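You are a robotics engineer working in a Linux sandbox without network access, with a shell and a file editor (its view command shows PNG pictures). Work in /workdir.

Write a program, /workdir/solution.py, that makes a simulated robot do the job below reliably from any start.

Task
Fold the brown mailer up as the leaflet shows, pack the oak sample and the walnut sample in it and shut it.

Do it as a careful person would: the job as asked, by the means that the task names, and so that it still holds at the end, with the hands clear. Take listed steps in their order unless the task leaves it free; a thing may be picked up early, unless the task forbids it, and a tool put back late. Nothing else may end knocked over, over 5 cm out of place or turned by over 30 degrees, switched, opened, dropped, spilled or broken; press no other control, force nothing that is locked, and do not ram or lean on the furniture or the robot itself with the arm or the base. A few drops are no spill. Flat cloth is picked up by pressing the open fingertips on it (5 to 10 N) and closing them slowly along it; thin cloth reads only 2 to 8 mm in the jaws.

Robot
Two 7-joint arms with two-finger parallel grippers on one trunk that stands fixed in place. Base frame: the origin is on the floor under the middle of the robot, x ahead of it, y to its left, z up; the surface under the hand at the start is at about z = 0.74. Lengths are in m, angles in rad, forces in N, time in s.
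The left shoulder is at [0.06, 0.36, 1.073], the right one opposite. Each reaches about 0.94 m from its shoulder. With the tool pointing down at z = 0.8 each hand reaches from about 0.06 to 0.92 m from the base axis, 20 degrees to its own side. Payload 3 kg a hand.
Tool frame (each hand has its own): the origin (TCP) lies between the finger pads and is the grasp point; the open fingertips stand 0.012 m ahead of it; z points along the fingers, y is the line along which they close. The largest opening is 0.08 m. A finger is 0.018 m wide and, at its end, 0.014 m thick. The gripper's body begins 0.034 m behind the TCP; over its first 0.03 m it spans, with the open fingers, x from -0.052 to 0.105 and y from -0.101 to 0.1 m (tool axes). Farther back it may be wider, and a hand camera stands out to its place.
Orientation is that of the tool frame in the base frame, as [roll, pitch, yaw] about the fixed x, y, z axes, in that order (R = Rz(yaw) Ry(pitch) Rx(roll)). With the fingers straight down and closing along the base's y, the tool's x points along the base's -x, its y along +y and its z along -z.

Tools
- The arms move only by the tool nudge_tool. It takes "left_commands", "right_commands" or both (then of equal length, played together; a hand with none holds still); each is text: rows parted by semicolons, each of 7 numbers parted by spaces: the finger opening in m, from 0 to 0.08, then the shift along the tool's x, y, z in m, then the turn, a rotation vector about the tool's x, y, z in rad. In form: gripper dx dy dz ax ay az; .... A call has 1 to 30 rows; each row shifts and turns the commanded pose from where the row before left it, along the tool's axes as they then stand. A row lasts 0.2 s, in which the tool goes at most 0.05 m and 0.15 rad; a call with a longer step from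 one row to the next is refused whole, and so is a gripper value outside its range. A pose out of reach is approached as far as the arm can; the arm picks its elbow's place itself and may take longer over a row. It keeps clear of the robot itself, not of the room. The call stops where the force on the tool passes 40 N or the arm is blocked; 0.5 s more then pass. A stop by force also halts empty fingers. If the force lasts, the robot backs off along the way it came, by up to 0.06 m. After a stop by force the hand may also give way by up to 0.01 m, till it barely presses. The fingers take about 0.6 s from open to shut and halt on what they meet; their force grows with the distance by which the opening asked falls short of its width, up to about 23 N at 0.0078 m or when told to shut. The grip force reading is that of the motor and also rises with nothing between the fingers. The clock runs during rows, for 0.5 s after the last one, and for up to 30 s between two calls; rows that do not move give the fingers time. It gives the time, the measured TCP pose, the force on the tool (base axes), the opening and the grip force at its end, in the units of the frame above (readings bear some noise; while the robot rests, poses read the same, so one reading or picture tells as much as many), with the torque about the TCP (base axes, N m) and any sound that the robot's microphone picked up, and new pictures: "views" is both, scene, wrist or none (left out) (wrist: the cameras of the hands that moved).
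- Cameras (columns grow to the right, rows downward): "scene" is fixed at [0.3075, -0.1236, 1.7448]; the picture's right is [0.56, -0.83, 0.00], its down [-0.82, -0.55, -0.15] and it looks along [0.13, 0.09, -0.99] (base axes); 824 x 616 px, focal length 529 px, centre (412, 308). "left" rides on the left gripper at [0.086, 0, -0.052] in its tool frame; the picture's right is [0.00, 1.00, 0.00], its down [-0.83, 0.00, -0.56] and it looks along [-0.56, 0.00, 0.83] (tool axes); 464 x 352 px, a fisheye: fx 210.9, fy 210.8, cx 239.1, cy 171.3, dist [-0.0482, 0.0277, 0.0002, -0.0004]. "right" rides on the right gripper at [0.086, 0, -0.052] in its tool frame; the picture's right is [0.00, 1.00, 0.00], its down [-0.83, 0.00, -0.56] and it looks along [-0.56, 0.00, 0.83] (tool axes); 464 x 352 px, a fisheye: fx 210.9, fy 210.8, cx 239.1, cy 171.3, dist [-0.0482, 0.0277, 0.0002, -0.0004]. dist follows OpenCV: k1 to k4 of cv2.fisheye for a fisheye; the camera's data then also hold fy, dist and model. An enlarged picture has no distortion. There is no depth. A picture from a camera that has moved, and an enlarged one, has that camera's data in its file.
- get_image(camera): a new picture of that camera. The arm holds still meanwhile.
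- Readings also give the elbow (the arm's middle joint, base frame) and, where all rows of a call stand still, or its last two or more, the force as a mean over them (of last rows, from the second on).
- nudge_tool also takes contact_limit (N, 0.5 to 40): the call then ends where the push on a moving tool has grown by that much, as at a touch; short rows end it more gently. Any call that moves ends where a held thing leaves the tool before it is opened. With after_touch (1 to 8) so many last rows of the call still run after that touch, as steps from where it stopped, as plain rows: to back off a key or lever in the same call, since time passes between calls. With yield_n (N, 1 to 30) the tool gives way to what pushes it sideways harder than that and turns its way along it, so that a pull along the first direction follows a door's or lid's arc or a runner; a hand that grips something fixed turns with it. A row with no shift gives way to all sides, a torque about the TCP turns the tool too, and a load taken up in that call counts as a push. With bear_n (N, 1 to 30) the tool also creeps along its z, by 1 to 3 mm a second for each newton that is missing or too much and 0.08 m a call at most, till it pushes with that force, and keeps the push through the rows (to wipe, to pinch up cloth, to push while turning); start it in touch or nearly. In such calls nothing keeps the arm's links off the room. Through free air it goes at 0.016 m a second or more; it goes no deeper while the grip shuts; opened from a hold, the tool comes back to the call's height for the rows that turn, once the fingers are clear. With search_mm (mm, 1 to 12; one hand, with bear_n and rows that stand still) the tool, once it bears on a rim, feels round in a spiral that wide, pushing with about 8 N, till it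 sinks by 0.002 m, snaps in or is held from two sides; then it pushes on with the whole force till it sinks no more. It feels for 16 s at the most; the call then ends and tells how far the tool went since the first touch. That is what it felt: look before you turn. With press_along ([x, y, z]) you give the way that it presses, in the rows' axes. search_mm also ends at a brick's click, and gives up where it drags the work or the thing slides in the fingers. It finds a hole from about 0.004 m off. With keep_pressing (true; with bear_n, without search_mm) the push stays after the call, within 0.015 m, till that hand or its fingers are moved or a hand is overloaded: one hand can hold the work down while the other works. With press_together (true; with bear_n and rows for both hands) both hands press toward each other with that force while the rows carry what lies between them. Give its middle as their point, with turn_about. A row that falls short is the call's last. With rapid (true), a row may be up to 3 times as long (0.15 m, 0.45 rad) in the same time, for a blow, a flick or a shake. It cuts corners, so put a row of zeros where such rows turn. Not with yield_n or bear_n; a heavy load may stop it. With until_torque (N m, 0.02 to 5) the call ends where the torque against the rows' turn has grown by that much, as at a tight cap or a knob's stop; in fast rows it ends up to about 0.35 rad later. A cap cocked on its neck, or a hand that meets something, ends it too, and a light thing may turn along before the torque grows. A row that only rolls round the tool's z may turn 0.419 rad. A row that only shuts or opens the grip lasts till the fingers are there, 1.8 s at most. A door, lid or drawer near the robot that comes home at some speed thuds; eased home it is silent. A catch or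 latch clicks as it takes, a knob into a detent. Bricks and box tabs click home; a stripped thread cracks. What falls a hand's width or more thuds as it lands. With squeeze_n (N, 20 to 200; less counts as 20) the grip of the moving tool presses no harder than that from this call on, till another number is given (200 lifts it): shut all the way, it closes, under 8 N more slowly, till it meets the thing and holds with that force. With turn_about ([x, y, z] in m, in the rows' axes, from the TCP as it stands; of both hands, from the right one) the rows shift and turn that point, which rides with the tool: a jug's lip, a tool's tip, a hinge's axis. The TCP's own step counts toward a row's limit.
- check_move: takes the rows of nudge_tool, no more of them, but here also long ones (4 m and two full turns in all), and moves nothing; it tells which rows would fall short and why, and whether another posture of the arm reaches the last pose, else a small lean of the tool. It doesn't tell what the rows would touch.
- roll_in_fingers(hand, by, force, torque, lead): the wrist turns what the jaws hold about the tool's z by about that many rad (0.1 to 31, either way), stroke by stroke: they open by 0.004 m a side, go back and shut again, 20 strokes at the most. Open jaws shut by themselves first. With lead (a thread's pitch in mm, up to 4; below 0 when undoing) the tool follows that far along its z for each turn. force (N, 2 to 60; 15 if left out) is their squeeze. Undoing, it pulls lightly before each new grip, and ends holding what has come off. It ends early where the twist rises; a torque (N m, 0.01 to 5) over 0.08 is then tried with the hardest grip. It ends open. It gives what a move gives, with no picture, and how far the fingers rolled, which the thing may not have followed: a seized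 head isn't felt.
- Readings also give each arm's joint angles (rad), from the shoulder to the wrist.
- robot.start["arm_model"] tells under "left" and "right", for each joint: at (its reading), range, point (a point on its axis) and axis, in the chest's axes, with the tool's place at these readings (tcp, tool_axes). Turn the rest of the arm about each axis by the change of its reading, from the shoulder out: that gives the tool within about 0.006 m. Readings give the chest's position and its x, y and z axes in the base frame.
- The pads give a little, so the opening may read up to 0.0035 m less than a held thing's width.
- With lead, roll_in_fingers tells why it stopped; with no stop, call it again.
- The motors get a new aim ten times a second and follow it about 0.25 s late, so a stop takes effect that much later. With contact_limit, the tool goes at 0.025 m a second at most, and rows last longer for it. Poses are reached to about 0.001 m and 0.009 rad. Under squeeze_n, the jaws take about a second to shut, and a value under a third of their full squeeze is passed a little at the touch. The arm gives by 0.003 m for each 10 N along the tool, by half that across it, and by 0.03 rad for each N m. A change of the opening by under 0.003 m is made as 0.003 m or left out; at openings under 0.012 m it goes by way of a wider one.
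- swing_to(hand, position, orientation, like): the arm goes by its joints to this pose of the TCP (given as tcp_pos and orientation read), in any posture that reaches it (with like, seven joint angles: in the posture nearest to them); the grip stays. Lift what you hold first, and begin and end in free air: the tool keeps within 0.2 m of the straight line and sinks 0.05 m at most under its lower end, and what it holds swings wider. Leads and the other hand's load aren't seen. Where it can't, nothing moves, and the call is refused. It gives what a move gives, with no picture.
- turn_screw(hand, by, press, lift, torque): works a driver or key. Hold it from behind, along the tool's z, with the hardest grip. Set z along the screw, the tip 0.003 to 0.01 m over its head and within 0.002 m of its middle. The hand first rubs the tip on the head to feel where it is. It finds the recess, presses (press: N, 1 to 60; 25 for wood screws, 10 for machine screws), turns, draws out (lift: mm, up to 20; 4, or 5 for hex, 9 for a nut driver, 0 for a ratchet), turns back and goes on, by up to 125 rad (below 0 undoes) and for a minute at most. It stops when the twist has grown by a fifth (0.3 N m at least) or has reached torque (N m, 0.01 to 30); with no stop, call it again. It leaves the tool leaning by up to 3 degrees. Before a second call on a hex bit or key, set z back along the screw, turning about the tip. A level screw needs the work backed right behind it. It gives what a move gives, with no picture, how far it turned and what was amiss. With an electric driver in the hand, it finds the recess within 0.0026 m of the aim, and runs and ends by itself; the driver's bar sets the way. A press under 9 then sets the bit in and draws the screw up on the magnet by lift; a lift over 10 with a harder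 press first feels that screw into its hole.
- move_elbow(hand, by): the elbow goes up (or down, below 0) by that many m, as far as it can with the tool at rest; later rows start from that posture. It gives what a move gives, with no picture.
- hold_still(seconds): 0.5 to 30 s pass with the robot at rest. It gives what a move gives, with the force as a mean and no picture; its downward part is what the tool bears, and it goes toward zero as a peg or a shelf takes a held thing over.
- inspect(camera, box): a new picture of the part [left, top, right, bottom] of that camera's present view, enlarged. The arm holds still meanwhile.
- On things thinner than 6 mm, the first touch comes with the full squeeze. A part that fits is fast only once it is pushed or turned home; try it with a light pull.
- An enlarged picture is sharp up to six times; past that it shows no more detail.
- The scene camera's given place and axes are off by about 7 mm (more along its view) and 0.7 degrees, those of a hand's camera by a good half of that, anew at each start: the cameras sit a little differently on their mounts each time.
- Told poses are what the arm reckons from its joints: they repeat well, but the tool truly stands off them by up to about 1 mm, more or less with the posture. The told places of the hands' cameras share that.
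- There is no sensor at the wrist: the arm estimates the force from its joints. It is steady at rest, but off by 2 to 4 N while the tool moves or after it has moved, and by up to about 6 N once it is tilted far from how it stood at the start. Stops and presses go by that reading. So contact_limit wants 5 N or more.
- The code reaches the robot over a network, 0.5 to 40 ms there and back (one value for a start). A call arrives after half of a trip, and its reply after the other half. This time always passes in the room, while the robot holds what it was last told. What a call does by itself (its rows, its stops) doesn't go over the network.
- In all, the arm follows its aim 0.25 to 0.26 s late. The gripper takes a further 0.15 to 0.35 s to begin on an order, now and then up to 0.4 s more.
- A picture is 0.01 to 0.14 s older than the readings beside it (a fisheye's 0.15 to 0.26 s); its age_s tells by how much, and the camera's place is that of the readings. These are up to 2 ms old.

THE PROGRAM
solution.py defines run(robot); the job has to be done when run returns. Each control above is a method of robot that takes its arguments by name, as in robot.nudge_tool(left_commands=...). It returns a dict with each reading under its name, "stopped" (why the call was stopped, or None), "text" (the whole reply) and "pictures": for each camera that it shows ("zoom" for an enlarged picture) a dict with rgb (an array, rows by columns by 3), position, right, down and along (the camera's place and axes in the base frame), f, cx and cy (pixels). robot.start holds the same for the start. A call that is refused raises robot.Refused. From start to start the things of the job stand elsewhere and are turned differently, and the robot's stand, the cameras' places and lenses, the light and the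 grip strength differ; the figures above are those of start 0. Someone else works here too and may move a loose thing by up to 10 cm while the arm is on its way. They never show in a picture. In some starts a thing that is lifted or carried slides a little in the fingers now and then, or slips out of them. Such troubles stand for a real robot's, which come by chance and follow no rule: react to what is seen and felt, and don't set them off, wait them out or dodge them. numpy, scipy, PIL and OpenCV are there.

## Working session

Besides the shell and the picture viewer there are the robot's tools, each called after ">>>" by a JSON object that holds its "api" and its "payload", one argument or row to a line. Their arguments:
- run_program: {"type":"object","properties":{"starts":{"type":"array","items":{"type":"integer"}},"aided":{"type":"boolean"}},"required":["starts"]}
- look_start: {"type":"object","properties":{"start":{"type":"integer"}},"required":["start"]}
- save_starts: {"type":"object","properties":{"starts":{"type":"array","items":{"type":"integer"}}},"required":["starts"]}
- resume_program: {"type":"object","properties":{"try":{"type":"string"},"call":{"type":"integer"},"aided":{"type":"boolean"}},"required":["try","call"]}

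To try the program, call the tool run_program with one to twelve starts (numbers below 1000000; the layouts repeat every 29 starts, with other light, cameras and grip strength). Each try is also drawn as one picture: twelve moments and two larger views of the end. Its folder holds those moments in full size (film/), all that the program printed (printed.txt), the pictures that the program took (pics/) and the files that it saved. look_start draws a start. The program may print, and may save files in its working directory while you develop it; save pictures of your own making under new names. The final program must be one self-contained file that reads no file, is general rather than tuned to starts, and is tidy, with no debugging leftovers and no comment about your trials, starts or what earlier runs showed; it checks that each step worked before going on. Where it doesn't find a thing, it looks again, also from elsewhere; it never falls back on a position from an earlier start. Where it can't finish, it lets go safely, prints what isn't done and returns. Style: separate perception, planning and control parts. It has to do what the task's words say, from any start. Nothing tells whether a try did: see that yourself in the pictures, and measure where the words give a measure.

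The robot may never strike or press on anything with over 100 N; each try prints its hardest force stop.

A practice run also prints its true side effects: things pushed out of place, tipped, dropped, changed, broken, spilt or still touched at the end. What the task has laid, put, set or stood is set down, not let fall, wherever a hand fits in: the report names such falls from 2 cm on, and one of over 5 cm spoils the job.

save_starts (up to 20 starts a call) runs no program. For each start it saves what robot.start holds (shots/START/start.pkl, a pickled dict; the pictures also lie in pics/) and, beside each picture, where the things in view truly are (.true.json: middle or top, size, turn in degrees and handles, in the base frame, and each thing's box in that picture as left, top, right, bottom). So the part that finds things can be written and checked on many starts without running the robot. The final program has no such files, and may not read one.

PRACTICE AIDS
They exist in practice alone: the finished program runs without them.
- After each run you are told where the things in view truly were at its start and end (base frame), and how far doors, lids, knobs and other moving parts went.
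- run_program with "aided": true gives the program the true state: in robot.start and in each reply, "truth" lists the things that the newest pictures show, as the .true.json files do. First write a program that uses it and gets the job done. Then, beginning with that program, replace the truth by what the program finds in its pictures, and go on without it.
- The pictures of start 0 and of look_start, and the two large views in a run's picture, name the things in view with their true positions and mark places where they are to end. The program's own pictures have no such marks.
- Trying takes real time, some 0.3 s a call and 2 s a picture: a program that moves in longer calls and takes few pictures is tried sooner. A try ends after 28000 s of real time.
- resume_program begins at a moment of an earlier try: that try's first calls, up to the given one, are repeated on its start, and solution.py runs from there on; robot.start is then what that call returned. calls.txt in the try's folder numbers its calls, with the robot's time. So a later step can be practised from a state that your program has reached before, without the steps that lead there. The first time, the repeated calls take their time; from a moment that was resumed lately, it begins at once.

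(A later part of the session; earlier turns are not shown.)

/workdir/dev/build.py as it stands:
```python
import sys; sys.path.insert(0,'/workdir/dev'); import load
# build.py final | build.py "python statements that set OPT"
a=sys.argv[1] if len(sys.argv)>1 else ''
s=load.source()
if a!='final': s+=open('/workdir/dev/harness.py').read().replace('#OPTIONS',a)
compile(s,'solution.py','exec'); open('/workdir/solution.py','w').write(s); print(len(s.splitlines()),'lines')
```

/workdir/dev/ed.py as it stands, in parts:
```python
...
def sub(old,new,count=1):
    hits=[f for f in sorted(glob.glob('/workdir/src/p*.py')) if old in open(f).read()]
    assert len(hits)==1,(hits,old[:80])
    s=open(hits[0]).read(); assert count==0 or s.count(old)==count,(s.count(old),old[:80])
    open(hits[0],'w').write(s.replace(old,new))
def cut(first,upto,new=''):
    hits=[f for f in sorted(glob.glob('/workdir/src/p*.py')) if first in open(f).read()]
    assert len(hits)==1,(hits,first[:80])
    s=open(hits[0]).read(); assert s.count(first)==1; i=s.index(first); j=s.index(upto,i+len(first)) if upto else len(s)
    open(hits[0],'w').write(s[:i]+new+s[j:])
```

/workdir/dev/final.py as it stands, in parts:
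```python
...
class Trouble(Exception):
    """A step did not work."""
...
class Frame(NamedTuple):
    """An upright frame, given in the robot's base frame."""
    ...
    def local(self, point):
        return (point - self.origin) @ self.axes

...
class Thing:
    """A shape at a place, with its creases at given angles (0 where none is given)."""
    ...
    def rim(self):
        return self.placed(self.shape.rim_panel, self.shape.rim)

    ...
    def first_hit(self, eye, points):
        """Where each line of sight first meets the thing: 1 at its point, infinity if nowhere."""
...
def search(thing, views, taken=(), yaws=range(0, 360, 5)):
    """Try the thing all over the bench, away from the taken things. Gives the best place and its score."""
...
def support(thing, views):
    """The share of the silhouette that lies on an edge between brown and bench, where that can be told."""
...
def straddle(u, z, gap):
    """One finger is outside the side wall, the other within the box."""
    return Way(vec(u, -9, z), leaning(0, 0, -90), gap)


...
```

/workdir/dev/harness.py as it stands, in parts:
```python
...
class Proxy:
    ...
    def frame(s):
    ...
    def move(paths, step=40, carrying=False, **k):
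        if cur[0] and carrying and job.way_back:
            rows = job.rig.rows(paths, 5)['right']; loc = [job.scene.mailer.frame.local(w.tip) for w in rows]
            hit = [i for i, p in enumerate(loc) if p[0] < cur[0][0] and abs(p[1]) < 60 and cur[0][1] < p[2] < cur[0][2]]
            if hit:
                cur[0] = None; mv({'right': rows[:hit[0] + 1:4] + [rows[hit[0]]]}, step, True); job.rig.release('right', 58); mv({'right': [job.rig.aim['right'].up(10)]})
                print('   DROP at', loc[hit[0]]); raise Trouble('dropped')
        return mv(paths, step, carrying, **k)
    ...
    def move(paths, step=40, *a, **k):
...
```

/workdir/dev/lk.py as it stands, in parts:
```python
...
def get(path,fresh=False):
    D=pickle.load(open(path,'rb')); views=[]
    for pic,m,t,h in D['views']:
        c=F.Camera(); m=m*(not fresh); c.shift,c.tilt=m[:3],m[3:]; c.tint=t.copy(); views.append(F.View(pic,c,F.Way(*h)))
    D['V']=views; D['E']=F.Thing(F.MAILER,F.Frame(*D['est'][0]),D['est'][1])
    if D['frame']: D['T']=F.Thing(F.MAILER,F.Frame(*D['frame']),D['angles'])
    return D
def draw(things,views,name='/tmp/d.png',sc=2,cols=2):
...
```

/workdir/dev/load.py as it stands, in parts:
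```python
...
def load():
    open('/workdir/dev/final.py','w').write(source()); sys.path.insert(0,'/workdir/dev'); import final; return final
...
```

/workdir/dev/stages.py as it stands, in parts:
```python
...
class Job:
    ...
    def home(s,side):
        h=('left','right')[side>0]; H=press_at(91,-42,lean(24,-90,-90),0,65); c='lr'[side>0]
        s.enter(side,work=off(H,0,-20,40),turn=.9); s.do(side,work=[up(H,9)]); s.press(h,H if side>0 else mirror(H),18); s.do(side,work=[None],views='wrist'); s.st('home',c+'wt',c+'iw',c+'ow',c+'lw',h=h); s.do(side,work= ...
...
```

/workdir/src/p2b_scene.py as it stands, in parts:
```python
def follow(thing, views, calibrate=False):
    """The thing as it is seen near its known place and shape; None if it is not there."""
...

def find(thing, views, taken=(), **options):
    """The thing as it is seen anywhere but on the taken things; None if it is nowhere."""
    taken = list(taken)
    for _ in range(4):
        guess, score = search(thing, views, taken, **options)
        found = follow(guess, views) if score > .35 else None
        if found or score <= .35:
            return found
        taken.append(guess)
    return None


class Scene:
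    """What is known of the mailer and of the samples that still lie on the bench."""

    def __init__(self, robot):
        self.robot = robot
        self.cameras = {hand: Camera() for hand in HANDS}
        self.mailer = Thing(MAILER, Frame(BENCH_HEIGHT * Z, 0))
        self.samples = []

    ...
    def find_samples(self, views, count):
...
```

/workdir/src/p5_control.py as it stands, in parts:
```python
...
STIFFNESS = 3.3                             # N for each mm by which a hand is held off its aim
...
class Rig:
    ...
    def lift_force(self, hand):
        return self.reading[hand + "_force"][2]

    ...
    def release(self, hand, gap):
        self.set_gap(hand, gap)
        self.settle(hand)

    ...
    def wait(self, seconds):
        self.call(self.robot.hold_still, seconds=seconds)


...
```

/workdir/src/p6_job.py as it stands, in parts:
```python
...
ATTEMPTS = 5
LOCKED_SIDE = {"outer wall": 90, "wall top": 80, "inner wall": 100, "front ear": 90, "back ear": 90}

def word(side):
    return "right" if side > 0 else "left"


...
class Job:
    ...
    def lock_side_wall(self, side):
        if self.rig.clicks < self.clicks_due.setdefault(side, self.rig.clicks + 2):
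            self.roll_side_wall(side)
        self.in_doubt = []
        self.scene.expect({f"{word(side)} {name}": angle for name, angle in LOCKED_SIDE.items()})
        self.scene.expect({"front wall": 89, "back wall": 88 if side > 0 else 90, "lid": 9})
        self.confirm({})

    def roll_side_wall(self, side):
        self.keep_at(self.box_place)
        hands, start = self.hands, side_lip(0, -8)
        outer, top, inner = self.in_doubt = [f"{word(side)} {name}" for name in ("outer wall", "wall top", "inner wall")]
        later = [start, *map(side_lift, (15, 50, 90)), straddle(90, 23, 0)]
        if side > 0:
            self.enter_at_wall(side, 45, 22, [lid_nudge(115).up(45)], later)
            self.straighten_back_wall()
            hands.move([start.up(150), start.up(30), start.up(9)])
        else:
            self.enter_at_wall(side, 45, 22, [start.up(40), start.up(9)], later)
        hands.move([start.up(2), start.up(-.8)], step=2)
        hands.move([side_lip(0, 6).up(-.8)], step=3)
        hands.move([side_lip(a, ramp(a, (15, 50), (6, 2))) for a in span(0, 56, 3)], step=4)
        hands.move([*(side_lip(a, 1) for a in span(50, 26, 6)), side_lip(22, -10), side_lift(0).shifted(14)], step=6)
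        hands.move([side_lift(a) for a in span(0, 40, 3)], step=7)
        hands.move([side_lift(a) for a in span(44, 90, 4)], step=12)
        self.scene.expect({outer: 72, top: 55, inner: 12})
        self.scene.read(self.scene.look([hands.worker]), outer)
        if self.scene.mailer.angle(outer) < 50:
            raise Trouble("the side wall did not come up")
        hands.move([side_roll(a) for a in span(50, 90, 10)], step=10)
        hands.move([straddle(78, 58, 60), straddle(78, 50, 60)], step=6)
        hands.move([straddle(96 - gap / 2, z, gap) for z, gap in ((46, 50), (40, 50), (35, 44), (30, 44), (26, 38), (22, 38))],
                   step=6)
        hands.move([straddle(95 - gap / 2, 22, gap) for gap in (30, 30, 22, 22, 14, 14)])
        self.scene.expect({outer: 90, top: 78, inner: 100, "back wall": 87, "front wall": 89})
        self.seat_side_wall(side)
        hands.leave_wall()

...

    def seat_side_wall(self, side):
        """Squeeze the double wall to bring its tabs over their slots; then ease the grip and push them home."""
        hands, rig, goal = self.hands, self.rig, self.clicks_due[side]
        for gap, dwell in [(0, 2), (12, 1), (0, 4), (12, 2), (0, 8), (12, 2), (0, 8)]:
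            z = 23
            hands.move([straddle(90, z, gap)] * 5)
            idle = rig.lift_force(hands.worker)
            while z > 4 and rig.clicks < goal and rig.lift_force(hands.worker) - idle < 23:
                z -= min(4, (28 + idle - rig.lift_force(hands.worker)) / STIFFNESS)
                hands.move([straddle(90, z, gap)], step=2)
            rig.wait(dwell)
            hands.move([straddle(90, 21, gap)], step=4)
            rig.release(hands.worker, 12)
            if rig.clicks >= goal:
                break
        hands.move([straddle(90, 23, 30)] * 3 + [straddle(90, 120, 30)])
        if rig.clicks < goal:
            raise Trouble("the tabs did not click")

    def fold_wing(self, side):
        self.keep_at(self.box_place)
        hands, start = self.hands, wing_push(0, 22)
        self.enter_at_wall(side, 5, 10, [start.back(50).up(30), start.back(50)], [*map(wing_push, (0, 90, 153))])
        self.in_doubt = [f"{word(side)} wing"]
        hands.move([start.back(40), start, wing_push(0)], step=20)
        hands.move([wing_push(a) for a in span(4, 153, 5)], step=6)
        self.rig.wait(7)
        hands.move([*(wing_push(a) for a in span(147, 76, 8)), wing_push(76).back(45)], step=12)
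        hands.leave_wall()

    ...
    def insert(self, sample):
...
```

>>> {"api": "resume_program", "payload": {
  "try": "097_start0",
  "call": 202,
  "aided": true
}}

```text
start 0: the program ran to its end; ended at 788 s after 219 calls; force stops 0; side effects: none; picture: runs/098_start0/film.png
truly, at the start (base frame, m): brown mailer middle [0.397, 0.05, 0.741], turned -93.0 degrees; oak sample middle [0.394, -0.258, 0.748], turned 83.0 degrees; brown mailer inside top [0.401, 0.05, 0.743], turned -93.0 degrees; walnut sample middle [0.621, -0.184, 0.748], turned -27.0 degrees; brown mailer left lid wing middle [0.576, 0.144, 0.741], turned to 0.0 degrees (shut 90.0, open 0.0); brown mailer left back ear middle [0.49, 0.159, 0.741], turned to 0.0 degrees (shut 90.0, open 0.0); brown mailer lid middle [0.569, 0.039, 0.741], turned to -0.0 degrees (shut 90.0, open 0.0); brown mailer back wall middle [0.484, 0.045, 0.741], turned to -0.0 degrees (shut 90.0, open 0.0); brown mailer tuck flap middle [0.651, 0.034, 0.741], turned to -0.0 degrees (shut 90.0, open 0.0); brown mailer left outer wall middle [0.405, 0.174, 0.741], turned to -0.0 degrees (shut 90.0, open 0.0); brown mailer left wall top middle [0.407, 0.207, 0.741], turned to 0.0 degrees (shut 90.0, open 0.0); brown mailer left inner wall middle [0.409, 0.241, 0.741], turned to 0.0 degrees (shut 90.0, open 0.0); end bracket middle [0.525, -0.438, 0.757], turned 5.0 degrees; brown mailer right lid wing middle [0.564, -0.065, 0.741], turned to 0.0 degrees (shut 90.0, open 0.0); brown mailer right back ear middle [0.476, -0.07, 0.741], turned to 0.0 degrees (shut 90.0, open 0.0); brown mailer left front ear middle [0.319, 0.17, 0.741], turned to -0.0 degrees (shut 90.0, open 0.0)
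truly, at the end (base frame, m): brown mailer middle [0.526, 0.04, 0.741], turned -93.0 degrees; oak sample middle [0.394, -0.258, 0.748], turned 83.0 degrees; brown mailer inside top [0.53, 0.04, 0.743], turned -93.0 degrees; walnut sample middle [0.618, -0.25, 0.748], turned -27.0 degrees; brown mailer tuck flap middle [0.563, 0.038, 0.938], turned to -0.0 degrees (shut 90.0, open 0.0); brown mailer left lid wing middle [0.581, 0.142, 0.858], turned to -0.4 degrees (shut 90.0, open 0.0); brown mailer left wall top middle [0.53, 0.13, 0.803], turned to 89.3 degrees (shut 90.0, open 0.0); brown mailer right lid wing middle [0.569, -0.067, 0.858], turned to -0.1 degrees (shut 90.0, open 0.0); brown mailer lid middle [0.575, 0.037, 0.857], turned to 8.7 degrees (shut 90.0, open 0.0); brown mailer right wall top middle [0.521, -0.05, 0.803], turned to 89.2 degrees (shut 90.0, open 0.0); brown mailer left outer wall middle [0.531, 0.133, 0.772], turned to 89.5 degrees (shut 90.0, open 0.0); brown mailer left inner wall middle [0.53, 0.126, 0.773], turned to 90.0 degrees (shut 90.0, open 0.0); brown mailer right outer wall middle [0.521, -0.053, 0.772], turned to 89.5 degrees (shut 90.0, open 0.0); brown mailer right inner wall middle [0.521, -0.046, 0.773], turned to 90.1 degrees (shut 90.0, open 0.0); brown mailer front wall middle [0.469, 0.043, 0.772], turned to 89.3 degrees (shut 90.0, open 0.0); brown mailer back wall middle [0.582, 0.037, 0.772], turned to 89.4 degrees (shut 90.0, open 0.0)
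truly, parts that move: brown mailer left lid wing turns from 90 (shut) to 0 (open) degrees: 0 at the start, -0.4 to 0 on the way, -0.4 at the end; brown mailer left back ear turns from 90 (shut) to 0 (open) degrees: 0 at the start, -15 to 142.7 on the way, 89.5 at the end; brown mailer lid turns from 90 (shut) to 0 (open) degrees: -0 at the start, -0 to 27.8 on the way, 8.7 at the end; brown mailer back wall turns from 90 (shut) to 0 (open) degrees: -0 at the start, -0 to 143.3 on the way, 89.4 at the end; brown mailer tuck flap turns from 90 (shut) to 0 (open) degrees: -0 at the start, -18.5 to 43.5 on the way, -0 at the end; brown mailer left outer wall turns from 90 (shut) to 0 (open) degrees: -0 at the start, -0 to 90.4 on the way, 89.5 at the end; brown mailer left wall top turns from 90 (shut) to 0 (open) degrees: 0 at the start, -0.3 to 98.1 on the way, 89.3 at the end; brown mailer left inner wall turns from 90 (shut) to 0 (open) degrees: 0 at the start, 0 to 102.9 on the way, 90 at the end
   note 230 heard: click, click
  seat 0 2 z 15.0 true 22.9 F 18.5 w 9.5 2 {'riw': 99.9, 'rwt': 80.5, 'row': 90.3} {'riw': 98.6, 'rwt': 80.6, 'row': 89.6}
  seat 12 1 z 8.9 true 17.6 F 25.7 w 12.5 2 {'riw': 89.9, 'rwt': 89.8, 'row': 90.4} {'riw': 89.5, 'rwt': 89.8, 'row': 89.5}
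  seat 12 10 z 8.1 true 17.4 F 23.7 w 12.5 2 {'riw': 89.5, 'rwt': 89.8, 'row': 90.4} {'riw': 89.5, 'rwt': 89.8, 'row': 89.5}
  seat 12 10 z 7.5 true 17.5 F 25.7 w 12.5 2 {'riw': 89.5, 'rwt': 89.8, 'row': 90.4} {'riw': 89.5, 'rwt': 89.8, 'row': 89.5}
  seat 0 10 z 12.7 true 22.1 F 21.3 w 9.5 2 {'riw': 90.1, 'rwt': 90.3, 'row': 90.1} {'riw': 89.8, 'rwt': 89.5, 'row': 89.5}
  seat 0 10 z 12.8 true 22.7 F 23.8 w 9.5 2 {'riw': 90.8, 'rwt': 89.7, 'row': 90.3} {'riw': 90.3, 'rwt': 89.1, 'row': 89.5}
  seat 12 20 z 7.4 true 17.8 F 23.3 w 12.5 2 {'riw': 90.0, 'rwt': 89.3, 'row': 90.4} {'riw': 90.0, 'rwt': 89.3, 'row': 89.5}
roll the right wall in n314 t584 real1218 True at [520.3  37.4 269.6] err [ 0.3 -0.5 -0.3] -0.0 | bw=88 fw=89 lbe=83 lfe=84 lid=9 rbe=90 rfe=90 riw=90 row=90 rwt=89
   note 338 heard: click, click
  seat 0 2 z 15.0 true 23.4 F 18.3 w 9.5 4 {'low': 89.9, 'lwt': 80.6, 'liw': 99.8} {'low': 89.6, 'lwt': 81.1, 'liw': 98.1}
  seat 12 1 z 9.3 true 17.5 F 27.1 w 12.5 4 {'low': 90.2, 'lwt': 90.6, 'liw': 89.3} {'low': 89.5, 'lwt': 89.9, 'liw': 89.4}
  seat 0 10 z 11.8 true 22.6 F 24.3 w 9.5 4 {'low': 90.0, 'lwt': 90.2, 'liw': 90.2} {'low': 89.5, 'lwt': 89.2, 'liw': 90.1}
  seat 0 10 z 12.0 true 22.1 F 24.5 w 9.5 4 {'low': 89.9, 'lwt': 89.5, 'liw': 91.0} {'low': 89.5, 'lwt': 88.6, 'liw': 90.7}
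  seat 0 10 z 12.7 true 21.0 F 24.3 w 9.5 4 {'low': 90.0, 'lwt': 88.9, 'liw': 91.6} {'low': 89.5, 'lwt': 88.3, 'liw': 91.0}
  seat 12 10 z 8.5 true 17.6 F 25.4 w 12.5 4 {'low': 90.4, 'lwt': 89.6, 'liw': 89.7} {'low': 89.5, 'lwt': 89.3, 'liw': 90.0}
  seat 12 20 z 8.1 true 17.6 F 25.9 w 12.0 4 {'low': 89.9, 'lwt': 90.3, 'liw': 89.6} {'low': 89.5, 'lwt': 89.3, 'liw': 90.0}
roll the left wall in n421 t788 real1987 True at [526.9  40.9 267. ] err [-0.9  0.9 -0.3] 0.0 | bw=88 fw=89 lbe=90 lfe=90 liw=90 low=90 lwt=89 lid=9 rbe=90 rfe=90 riw=90 row=90 rwt=89
```

```bash
cd /workdir && cat dev/ed.py && python3 - <<'EOF'
import sys; sys.path.insert(0,'dev')
from ed import *
cut('    def seat_side_wall(self, side):','    def fold_wing(self, side):','''    def seat_side_wall(self, side):
        """Squeeze the double wall to bring its tabs into their slots; then ease the grip and push them home."""
        goal = self.clicks_due[side]
        for dwell in (2, 4, 8, 8):
            self.bear_on_side_wall(0, dwell, goal)
            self.bear_on_side_wall(12, 2)
            if self.rig.clicks >= goal:
                break
        self.hands.move([straddle(90, 23, 30)] * 3 + [straddle(90, 120, 30)])
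        if self.rig.clicks < goal:
            raise Trouble("the tabs did not click")

    def bear_on_side_wall(self, gap, dwell, clicks=np.inf):
        """Push down astride the double wall with about 25 N, or only till so many clicks are heard."""
        hands, rig, z = self.hands, self.rig, 23
        hands.move([straddle(90, z, gap)] * 5)
        idle = rig.lift_force(hands.worker)
        while z > 4 and rig.clicks < clicks and rig.lift_force(hands.worker) - idle < 23:
            z -= min(4, (28 + idle - rig.lift_force(hands.worker)) / STIFFNESS)
            hands.move([straddle(90, z, gap)], step=2)
        rig.wait(dwell)
        hands.move([straddle(90, 21, gap)], step=4)
        rig.release(hands.worker, 12)

''')
sub('LOCKED_SIDE = {"outer wall": 90, "wall top": 80, "inner wall": 100, "front ear": 90, "back ear": 90}','SIDE_HINGES = ("outer wall", "wall top", "inner wall", "front ear", "back ear")')
sub('{f"{word(side)} {name}": angle for name, angle in LOCKED_SIDE.items()}','{f"{word(side)} {name}": 90 for name in SIDE_HINGES}')
sub('[f"{word(side)} {name}" for name in ("outer wall", "wall top", "inner wall")]','[f"{word(side)} {name}" for name in SIDE_HINGES[:3]]')
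EOF
grep -n "front wall\|lay the" runs/097_start9/printed.txt runs/097_start14/printed.txt | cut -c1-200; ls runs/097_start9 | grep state | tr '\n' ' '; sed -n 62,85p runs/097_start9/calls.txt | tr '\n' ';'
```

```text
import glob
def sub(old,new,count=1):
    hits=[f for f in sorted(glob.glob('/workdir/src/p*.py')) if old in open(f).read()]
    assert len(hits)==1,(hits,old[:80])
    s=open(hits[0]).read(); assert count==0 or s.count(old)==count,(s.count(old),old[:80])
    open(hits[0],'w').write(s.replace(old,new))
def cut(first,upto,new=''):
    hits=[f for f in sorted(glob.glob('/workdir/src/p*.py')) if first in open(f).read()]
    assert len(hits)==1,(hits,first[:80])
    s=open(hits[0]).read(); assert s.count(first)==1; i=s.index(first); j=s.index(upto,i+len(first)) if upto else len(s)
    open(hits[0],'w').write(s[:i]+new+s[j:])
runs/097_start9/printed.txt:8:lay the blank in place n62 t83 real113 True at [410.5  96.9 270.2] err [-0.6  0.7  0.2] -0.1 | 
runs/097_start9/printed.txt:10:Could not fold the front wall: the front wall stands at 13 degrees
runs/097_start9/printed.txt:11:fold the front wall n109 t180 real307 True at [413.5  95.  271.9] err [-0.4 -0.3  0.2] 0.1 | fw=84 lfe=-4 rfe=-4
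runs/097_start14/printed.txt:9:lay the blank in place n61 t80 real113 True at [358.4  99.1 273.7] err [ 0.7  0.6 -0.1] -0.0 | 
runs/097_start14/printed.txt:11:Could not fold the front wall: the front wall stands at 10 degrees
runs/097_start14/printed.txt:12:fold the front wall n108 t174 real303 True at [361.9  98.5 275.5] err [ 0.1 -0.  -0.1] 0.1 | fw=83
state_014.pkl state_029.pkl state_045.pkl state_062.pkl state_109.pkl state_126.pkl state_152.pkl state_187.pkl state_207.pkl state_251.pkl state_286.pkl state_321.pkl state_383.pkl state_403.pkl state_423.pkl state_445.pkl 62 83.3 s get_image;63 86.1 s swing_to;64 88.0 s swing_to;65 90.4 s nudge_tool;66 91.5 s hold_still;67 91.5 s get_image;68 91.5 s get_image;69 94.0 s nudge_tool;70 95.8 s nudge_tool;71 97.1 s nudge_tool;72 100.0 s nudge_tool;73 103.0 s nudge_tool;74 109.5 s nudge_tool;75 111.0 s nudge_tool;76 113.4 s nudge_tool;77 120.9 s hold_still;78 123.6 s nudge_tool;79 124.3 s nudge_tool;80 127.6 s nudge_tool;81 128.7 s hold_still;82 128.7 s get_image;83 128.7 s get_image;84 132.0 s swing_to;85 133.2 s swing_to;
```

```bash
cd /workdir && python3 dev/build.py "OPT.update(verbose=0,until='fold the front',resume='/workdir/runs/097_start9/state_062.pkl',split=(70,93,2)); ATTEMPTS=1"
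```

```text
2075 lines
```

>>> {"api": "resume_program", "payload": {
  "try": "097_start9",
  "call": 62,
  "aided": true
}}

```text
start 9: the program ran to its end; ended at 129 s after 40 calls; force stops 1, the hardest at 40 N; side effects: none; picture: runs/099_start9/film.png
truly, at the start (base frame, m): brown mailer middle [0.515, 0.089, 0.741], turned -135.0 degrees; oak sample middle [0.399, -0.235, 0.748], turned 75.0 degrees; brown mailer inside top [0.518, 0.086, 0.743], turned -135.0 degrees; walnut sample middle [0.525, -0.225, 0.748], turned -5.0 degrees; end bracket middle [0.525, -0.388, 0.757], turned 5.0 degrees; brown mailer right lid wing middle [0.562, -0.107, 0.741], turned to 0.0 degrees (shut 90.0, open 0.0); brown mailer tuck flap middle [0.694, -0.092, 0.741], turned to -0.0 degrees (shut 90.0, open 0.0); brown mailer left outer wall middle [0.604, 0.176, 0.741], turned to -0.0 degrees (shut 90.0, open 0.0); brown mailer left wall top middle [0.628, 0.2, 0.741], turned to 0.0 degrees (shut 90.0, open 0.0); brown mailer left inner wall middle [0.651, 0.223, 0.741], turned to 0.0 degrees (shut 90.0, open 0.0); brown mailer left front ear middle [0.537, 0.231, 0.741], turned to -0.0 degrees (shut 90.0, open 0.0); brown mailer left back ear middle [0.657, 0.109, 0.741], turned to 0.0 degrees (shut 90.0, open 0.0); brown mailer lid middle [0.636, -0.034, 0.741], turned to -0.0 degrees (shut 90.0, open 0.0); brown mailer front wall middle [0.454, 0.151, 0.741], turned to 0.0 degrees (shut 90.0, open 0.0); brown mailer right back ear middle [0.493, -0.053, 0.741], turned to 0.0 degrees (shut 90.0, open 0.0); brown mailer back wall middle [0.576, 0.027, 0.741], turned to -0.0 degrees (shut 90.0, open 0.0)
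truly, at the end (base frame, m): brown mailer middle [0.415, 0.095, 0.741], turned -88.0 degrees; oak sample middle [0.399, -0.235, 0.748], turned 75.0 degrees; brown mailer inside top [0.419, 0.095, 0.743], turned -88.0 degrees; walnut sample middle [0.525, -0.225, 0.748], turned -5.0 degrees; brown mailer left inner wall middle [0.409, 0.286, 0.742], turned to 0.0 degrees (shut 90.0, open 0.0); brown mailer right inner wall middle [0.421, -0.096, 0.742], turned to -0.0 degrees (shut 90.0, open 0.0); brown mailer left wall top middle [0.41, 0.252, 0.742], turned to 0.0 degrees (shut 90.0, open 0.0); brown mailer right wall top middle [0.42, -0.063, 0.742], turned to -0.0 degrees (shut 90.0, open 0.0); brown mailer left outer wall middle [0.411, 0.219, 0.742], turned to 0.2 degrees (shut 90.0, open 0.0); brown mailer left back ear middle [0.497, 0.212, 0.742], turned to 0.0 degrees (shut 90.0, open 0.0); brown mailer right outer wall middle [0.419, -0.029, 0.742], turned to 0.0 degrees (shut 90.0, open 0.0); brown mailer right back ear middle [0.504, -0.018, 0.742], turned to 0.1 degrees (shut 90.0, open 0.0); brown mailer left front ear middle [0.327, 0.207, 0.748], turned to 0.0 degrees (shut 90.0, open 0.0); brown mailer right front ear middle [0.334, -0.023, 0.748], turned to 0.0 degrees (shut 90.0, open 0.0); brown mailer left lid wing middle [0.585, 0.204, 0.742], turned to 0.0 degrees (shut 90.0, open 0.0); brown mailer right lid wing middle [0.591, -0.004, 0.742], turned to 0.0 degrees (shut 90.0, open 0.0)
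truly, parts that move: brown mailer right lid wing turns from 90 (shut) to 0 (open) degrees: 0 at the start, 0 to 0 on the way, 0 at the end; brown mailer tuck flap turns from 90 (shut) to 0 (open) degrees: -0 at the start, -0 to -0 on the way, -0 at the end; brown mailer left outer wall turns from 90 (shut) to 0 (open) degrees: -0 at the start, -0 to 0.2 on the way, 0.2 at the end; brown mailer left wall top turns from 90 (shut) to 0 (open) degrees: 0 at the start, 0 to 0 on the way, 0 at the end; brown mailer left inner wall turns from 90 (shut) to 0 (open) degrees: 0 at the start, 0 to 0 on the way, 0 at the end; brown mailer left front ear turns from 90 (shut) to 0 (open) degrees: -0 at the start, -0 to -0 on the way, 0 at the end; brown mailer left back ear turns from 90 (shut) to 0 (open) degrees: 0 at the start, 0 to 0 on the way, 0 at the end; brown mailer lid turns from 90 (shut) to 0 (open) degrees: -0 at the start, -0 to -0 on the way, -0 at the end
 F[ 1.4  0.3 -0.5] 
     75 l [-26.4  13.5   8.1] F[-4.5 -1.1 23.7] r [  42.5 -123.9   15.7] F[ 1.4 -0.4 -1.3] 
     76 l [-26.4  13.5   8.1] F[-4.4 -1.1 23.4] r [  42.2 -122.4   21.2] F[ 2.1 -0.3 -1.6] 
     77 l [-26.3  13.5   8.1] F[-4.2 -1.4 24.1] r [  42.7 -119.7   26.6] F[ 0.9  0.1 -1.3] 
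     78 l [-26.3  13.5   8.1] F[-4.3 -1.1 23.3] r [  42.5 -117.2   31.6] F[ 1.5  0.7 -0.7] 
     79 l [-26.3  13.5   8.1] F[-4.1 -1.2 23.6] r [  42.4 -121.7   25.3] F[1.  0.7 0.7] 
     80 l [-26.3  13.5   8.1] F[-4.3 -1.3 23.6] r [  43.  -125.    18.1] F[1.6 1.7 1.3] 
     81 l [-26.3  13.5   8.1] F[-3.9 -1.3 23.7] r [  42.  -130.1   14.3] F[ 0.8  2.  -0.5] 
     82 l [-26.3  13.5   8.1] F[-4.4 -1.2 23.3] r [  42.5 -137.7   13.4] F[ 0.6  1.  -1. ] 
     83 l [-26.3  13.5   8.1] F[-3.1 -0.8 22.8] r [  42.3 -138.5    7.6] F[ 1.3  0.6 -0.3] 
     84 l [-26.3  13.5   8.1] F[-3.8 -0.9 22.9] r [  42.7 -137.9    1.6] F[ 0.6  1.5 -1.6] 
     85 l [-26.3  13.5   8.1] F[-4.2 -1.3 24. ] r [  42.1 -130.6    0.8] F[ 1.9  1.2 -0.5] 
     86 l [-25.8  14.2   8.5] F[-3.8  1.  23.7] r [  43.2 -128.7    2.1] F[ 3.  -5.5 -1.3] fw=1
     87 l [-25.7  14.4   8.5] F[-3.1  1.6 23. ] r [  43.6 -127.9    6.3] F[ 3.8 -7.1 -1.6] fw=5
     88 l [-25.7  14.5   8.5] F[-3.1  1.8 23. ] r [  43.8 -126.7   11.2] F[ 3.  -8.4 -2.4] fw=10
     89 l [-25.8  15.1   8.1] F[-2.7  3.  22.6] r [  44.6 -124.7   15.2] F[ 5.6 -9.  -1.8] fw=14
     90 l [-25.7  15.2   8.1] F[-2.8  3.4 22.4] r [  44.4 -123.3   19.7] F[  6.1 -10.2  -0.7] fw=18
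     91 l [-25.6  15.9   8.4] F[-3.6  6.1 23.5] r [  44.4 -119.8   25. ] F[ 5.  -9.6 -0.3] fw=23
     92 l [-25.6  15.9   8.3] F[-3.6  6.1 23.6] r [  44.5 -117.5   29. ] F[  4.8 -11.3   1.4] fw=28
     93 l [-25.6  15.9   8.3] F[-3.6  6.2 23.3] r [  44.2 -114.5   33.7] F[  6.  -13.3   3.4] fw=33
   stop 94 stopped in row 2 (left hand): the force on the tool passed its limit at 40 N (the readings l [-25.6  16.2   8.6] F[-1.  -0.7  1.1] q[-0.1  0.7  0.5  2.  -0.   1.1  0.5] r [  43.6 -110.4   37.4] F[ 0.1 -1.5  0.7] q[ 0.8  0.4  0.2  2.4 -0.3  0.3 -0.3]
     94 l [-25.6  16.2   8.6] F[-1.  -0.7  1.1] r [  43.6 -110.4   37.4] F[ 0.1 -1.5  0.7] fw=13
Could not fold the front wall: stopped in row 2 (left hand): the force on the tool passed its limit at 40 N (the readings are from after the stop); the commanded pose is now the measured one
   read 102 front wall 2 true 12.8 (old)
fold the front wall n102 t129 real179 False at [415.6  95.1 271.6] err [-0.4  0.7  0.2] -0.1 | fw=13
```

```bash
cd /workdir && grep -n "bear_on_side_wall\|SIDE_HINGES" src/*.py | cut -c1-150; head -16 runs/099_start9/printed.txt | cut -c1-170; grep -n "stop\|note" runs/097_start9/printed.txt runs/097_start14/printed.txt | cut -c1-220
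```

```text
src/p6_job.py:8:SIDE_HINGES = ("outer wall", "wall top", "inner wall", "front ear", "back ear")
src/p6_job.py:332:        self.scene.expect({f"{word(side)} {name}": 90 for name in SIDE_HINGES})
src/p6_job.py:339:        outer, top, inner = self.in_doubt = [f"{word(side)} {name}" for name in SIDE_HINGES[:3]]
src/p6_job.py:376:            self.bear_on_side_wall(0, dwell, goal)
src/p6_job.py:377:            self.bear_on_side_wall(12, 2)
src/p6_job.py:384:    def bear_on_side_wall(self, gap, dwell, clicks=np.inf):
     71 l [-26.4  13.5   8.1] F[-4.4 -1.  23.4] r [  42.3 -135.3    1. ] F[ 0.4 -2.6  1.9] 
     72 l [-26.4  13.4   8.1] F[-4.5 -0.5 23. ] r [  42.3 -135.1    1.1] F[  1.9 -17.6   5.9] 
     73 l [-26.4  13.5   8.1] F[-4.2 -0.6 23.1] r [  42.3 -135.2    1.2] F[ -1.7 -14.5  -5. ] 
     74 l [-26.4  13.5   8.1] F[-4.2 -1.  23.2] r [  42.7 -126.4   10.5] F[ 1.4  0.3 -0.5] 
     75 l [-26.4  13.5   8.1] F[-4.5 -1.1 23.7] r [  42.5 -123.9   15.7] F[ 1.4 -0.4 -1.3] 
     76 l [-26.4  13.5   8.1] F[-4.4 -1.1 23.4] r [  42.2 -122.4   21.2] F[ 2.1 -0.3 -1.6] 
     77 l [-26.3  13.5   8.1] F[-4.2 -1.4 24.1] r [  42.7 -119.7   26.6] F[ 0.9  0.1 -1.3] 
     78 l [-26.3  13.5   8.1] F[-4.3 -1.1 23.3] r [  42.5 -117.2   31.6] F[ 1.5  0.7 -0.7] 
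     79 l [-26.3  13.5   8.1] F[-4.1 -1.2 23.6] r [  42.4 -121.7   25.3] F[1.  0.7 0.7] 
     80 l [-26.3  13.5   8.1] F[-4.3 -1.3 23.6] r [  43.  -125.    18.1] F[1.6 1.7 1.3] 
     81 l [-26.3  13.5   8.1] F[-3.9 -1.3 23.7] r [  42.  -130.1   14.3] F[ 0.8  2.  -0.5] 
     82 l [-26.3  13.5   8.1] F[-4.4 -1.2 23.3] r [  42.5 -137.7   13.4] F[ 0.6  1.  -1. ] 
     83 l [-26.3  13.5   8.1] F[-3.1 -0.8 22.8] r [  42.3 -138.5    7.6] F[ 1.3  0.6 -0.3] 
     84 l [-26.3  13.5   8.1] F[-3.8 -0.9 22.9] r [  42.7 -137.9    1.6] F[ 0.6  1.5 -1.6] 
     85 l [-26.3  13.5   8.1] F[-4.2 -1.3 24. ] r [  42.1 -130.6    0.8] F[ 1.9  1.2 -0.5] 
     86 l [-25.8  14.2   8.5] F[-3.8  1.  23.7] r [  43.2 -128.7    2.1] F[ 3.  -5.5 -1.3] fw=1
runs/097_start9/printed.txt:16:   note 241 heard: click, click
runs/097_start9/printed.txt:18:   note 277 heard: click, click
runs/097_start9/printed.txt:22:   lost 342 stopped in row 14 (right hand): the held thing left the tool; the commanded pose is now th
runs/097_start9/printed.txt:23:Could not pack the second sample: stopped in row 14 (right hand): the held thing left the tool; the commanded pose is now the measured one
runs/097_start14/printed.txt:17:   note 239 heard: click, click
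runs/097_start14/printed.txt:19:   note 279 heard: click, click
```

```bash
cd /workdir && cat dev/lk.py | head -40; cat > dev/hid.py <<'EOF'
import sys,glob,pickle; sys.path.insert(0,'/workdir/dev')
import lk, numpy as np
from lk import *
np.set_printoptions(precision=1,suppress=True)
for f in sorted(sum([glob.glob('/workdir/runs/%s/look_*.pkl'%a) for a in sys.argv[1:]],[])):
    S=pickle.load(open(f,'rb'))
    if not S['step'].startswith('pack') or len(S['views'])<2: continue
    tips=[v[3][0] for v in S['views']]
    if min(t[2] for t in tips)<1070 or abs(tips[1][1]+130)>5 and abs(tips[1][1]+330)>5 and abs(tips[1][1]+200)>5: continue
    D=get(f); V=D['V']; M=D['E']
    true=[np.array(q['centre'][:2])*1e3 for k,q in S['truth'].items() if 'sample' in k]
    true=[t for t in true if np.linalg.norm(t-M.frame.origin[:2])>70]
    sc=Scene(None); sc.mailer=M
    sc.find_samples(V,len(true))
    print(f[14:],len(true),*['e%.1f s%.2f'%(min(np.linalg.norm(s.frame.origin[:2]-t) for t in true),support(s,V)) for s in sc.samples], 'MISSING' if len(sc.samples)<len(true) else '', 'EXTRA' if sc.find_samples(V,len(true)+1) else '')
EOF
timeout 550 python3 dev/hid.py '097_*' > /tmp/hid0.txt 2>&1; cat /tmp/hid0.txt
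```

```text
import sys,pickle,glob,numpy as np,cv2
sys.path.insert(0,'/workdir/dev'); import load; F=load.load()
def get(path,fresh=False):
    D=pickle.load(open(path,'rb')); views=[]
    for pic,m,t,h in D['views']:
        c=F.Camera(); m=m*(not fresh); c.shift,c.tilt=m[:3],m[3:]; c.tint=t.copy(); views.append(F.View(pic,c,F.Way(*h)))
    D['V']=views; D['E']=F.Thing(F.MAILER,F.Frame(*D['est'][0]),D['est'][1])
    if D['frame']: D['T']=F.Thing(F.MAILER,F.Frame(*D['frame']),D['angles'])
    return D
def draw(things,views,name='/tmp/d.png',sc=2,cols=2):
    ims=[]
    for v in views:
        im=cv2.resize(np.ascontiguousarray(v.picture['rgb'][...,::-1]),None,fx=sc,fy=sc,interpolation=cv2.INTER_CUBIC)
        for t,col in zip(things,[(0,0,255),(255,255,0),(255,0,255),(0,255,255)]):
            _,p,s=F.silhouette(t,v)
            for q in v.pixels(p): cv2.circle(im,(int((q[0]+.5)*sc),int((q[1]+.5)*sc)),1,col,-1)
        ims.append(im)
    while len(ims)%cols: ims.append(ims[0]*0)
    cv2.imwrite(name,np.vstack([np.hstack(ims[i:i+cols]) for i in range(0,len(ims),cols)]))
Traceback (most recent call last):
  File "/workdir/dev/hid.py", line 13, in <module>
    sc=Scene(None); sc.mailer=M
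       ^^^^^
NameError: name 'Scene' is not defined
```

```bash
cd /workdir && sed -i 's/sc=Scene(None)/sc=F.Scene(None)/; s/,support(s,V)/,F.support(s,V)/' dev/hid.py && timeout 280 python3 dev/hid.py '097_*' > /tmp/hid0.txt 2>&1
python3 - <<'EOF'
import sys; sys.path.insert(0,'dev')
from ed import *
cut('def find(thing, views, taken=(), **options):','class Scene:','''def find(thing, views, others=(), **options):
    """The thing as it is seen anywhere but on the others; None if it is nowhere."""
    taken = list(others)
    for _ in range(4):
        guess, score = search(thing, views, taken, **options)
        if score < .35:
            break
        unhidden = [view for view in views
                    if all(np.mean(other.first_hit(view.eye, guess.rim()) < 1) < .1 for other in others)]
        found = follow(guess, unhidden or views)
        if found:
            return found
        taken.append(guess)
    return None


''')
EOF
timeout 280 python3 dev/hid.py '097_*' > /tmp/hid1.txt 2>&1; paste -d'|' /tmp/hid0.txt <(cut -d' ' -f2- /tmp/hid1.txt) | sed 's/097_start//; s/look_//; s/.pkl//'
```

```text
0/279 2 e1.7 s0.96 e1.1 s0.82  |2 e1.7 s0.96 e1.0 s0.82  
0/314 1 e1.8 s0.96  |1 e1.8 s0.96  
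1/277 2 e0.6 s0.96 e0.8 s0.83  |2 e0.6 s0.96 e0.7 s0.84  
1/312 1 e0.7 s0.96  |1 e0.7 s0.96  
10/323 2 e1.0 s0.96 e0.7 s0.95  |2 e1.0 s0.96 e0.6 s0.95  
10/358 1 e1.5 s0.96  |1 e1.5 s0.96  
11/348 2 e1.5 s0.96 e2.4 s0.79  |2 e1.5 s0.96 e2.4 s0.79  
11/383 1 e2.3 s0.79  |1 e2.2 s0.79  
11/403 1 e2.3 s0.95  |1 e2.3 s0.95  
11/426 1 MISSING |1 MISSING 
11/429 1 MISSING |1 MISSING 
11/434 1 MISSING |1 e13.3 s0.38  
11/439 1 e1.6 s0.95  |1 e1.6 s0.95  
13/317 2 e1.8 s0.96 e1.6 s0.72  |2 e1.8 s0.96 e1.6 s0.72  
13/352 1 e1.6 s0.96  |1 e1.6 s0.96  
14/294 2 e0.8 s0.96 e0.8 s0.85  |2 e0.8 s0.96 e0.8 s0.85  
14/329 1 e0.7 s0.96  |1 e0.7 s0.96  
15/312 2 e1.9 s0.96 e0.5 s0.85  |2 e1.9 s0.96 e0.6 s0.86  
15/347 1 e2.2 s0.96  |1 e2.2 s0.96  
5/317 2 e3.7 s0.73 e1.6 s0.95  |2 e2.7 s0.73 e1.6 s0.95  
5/340 2 e2.9 s0.73 e2.0 s0.96  |2 e2.1 s0.74 e2.0 s0.96  
5/343 2 e3.2 s0.73 e1.8 s0.95  |2 e2.2 s0.73 e1.8 s0.95  
5/378 1 e3.4 s0.75  |1 e2.6 s0.75  
5/398 1 e2.6 s0.75  |1 e2.1 s0.75  
5/422 1 e1.3 s0.94  |1 e1.3 s0.94  
5/425 1 e1.1 s0.95  |1 e1.1 s0.95  
6/268 2 e0.5 s0.96 e1.1 s0.66  |2 e0.5 s0.96 e1.2 s0.66  
6/303 1 e10.7 s0.59  |1 e6.6 s0.57  
7/340 2 e0.9 s0.78 e2.8 s0.96  |2 e0.7 s0.77 e2.8 s0.96  
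7/375 1 e2.3 s0.96  |1 e2.3 s0.96  
8/308 2 e0.5 s0.78 e1.6 s0.92  |2 e0.4 s0.78 e1.6 s0.92  
8/343 1 e1.6 s0.92  |1 e1.6 s0.92  
9/291 2 e2.3 s0.96 e0.6 s0.95  |2 e2.3 s0.96 e0.6 s0.95  
9/326 1 e2.1 s0.96  |1 e2.1 s0.96  
9/350 1 e1.2 s0.96  |1 e1.2 s0.96  
9/353 1 e1.2 s0.96  |1 e1.2 s0.96  
```

```bash
cd /workdir && python3 - <<'EOF'
import sys; sys.path.insert(0,'dev')
from lk import *
ims=[]
Vs=[];Ts=[]
for f in ('runs/097_start11/look_426.pkl','runs/097_start11/look_429.pkl','runs/097_start6/look_303.pkl'):
    D=get(f); M=D['E']
    T=[F.Thing(F.SAMPLE,F.Frame(np.r_[np.array(q['centre'][:2])*1e3,740],q['yaw'])) for k,q in D['truth'].items() if 'sample' in k]
    print(f,[M.frame.local(t.frame.origin).round() for t in T],M.frame)
    draw(T,D['V'],'/tmp/d%d.png'%len(ims),sc=1); ims.append(cv2.imread('/tmp/d%d.png'%len(ims)))
cv2.imwrite('/tmp/d.png',np.vstack(ims))
EOF
grep -n "pack\|lost\|sample" runs/097_start11/printed.txt | cut -c1-170
```

```text
runs/097_start11/look_426.pkl [array([-33.,   6.,  -0.]), array([258., 219.,  -0.])] Frame(origin=array([500.02,  71.5 , 740.  ]), yaw=np.float64(-92.92153831019556))
runs/097_start11/look_429.pkl [array([-33.,   6.,  -0.]), array([257., 220.,  -0.])] Frame(origin=array([499.86,  71.3 , 740.  ]), yaw=np.float64(-92.94878965653129))
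runs/097_start6/look_303.pkl [array([-30.,   6.,  -0.]), array([298., 217.,  -0.])] Frame(origin=array([519.79,  60.28, 740.1 ]), yaw=np.float64(266.33767321161184))
24:pack the first sample n378 t634 real1300 True at [521.4  61.6 -93. ] err [-0.5 -1.2 -0.3] 0.2 | bw=89 fw=89 lbe=90 lfe=90 liw=99 low=90 lwt=80 lid=8 rbe=90 rfe=90 riw=
25:   samples oak [-29.8   6.   11. ] 0 wal [213.2 258.2   8. ] -8
26:   sample 403 False sup 0.32 oak [142.1 107.9] -3.4
27:   lost 419 stopped in row 7 (right hand): the held thing left the tool; the commanded pose is now the
28:Could not pack the second sample: stopped in row 7 (right hand): the held thing left the tool; the commanded pose is now the measured one
29:   sample 429 False sup 0.32 oak [142.2 105.2] -2.6
30:   sample 429 False sup 0.31 wal [-47.  106.7] 6.0
31:   sample 429 False sup 0.28 wal [-62.1   4.4] 13.9
32:   sample 429 False sup 0.22 oak [99.  -0.3] 4.3
33:   sample 434 False sup 0.43 wal [-1.1  3.1] 2.9
34:   sample 434 False sup 0.24 oak [ 96.4 -25.3] -12.3
35:   sample 434 False sup 0.45 oak [ 32.  426.6] -0.1
36:   sample 434 False sup 0.38 oak [146.2 426.6] -0.3
38:pack the second sample n469 t743 real1468 True at [499.5  70.9 -92.9] err [-0.8 -1.1 -0.3] 0.4 | bw=89 fw=89 lbe=90 lfe=90 liw=99 low=90 lwt=81 lid=9 rbe=90 rfe=90 riw
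39:   samples oak [-33.5   6.8  11. ] 3 wal [28.8  3.  11. ] -0
44:   samples oak [-35.9   6.7  11. ] 4 wal [28.1  5.4 11. ] 3
45:The samples are packed and the mailer is shut.
```

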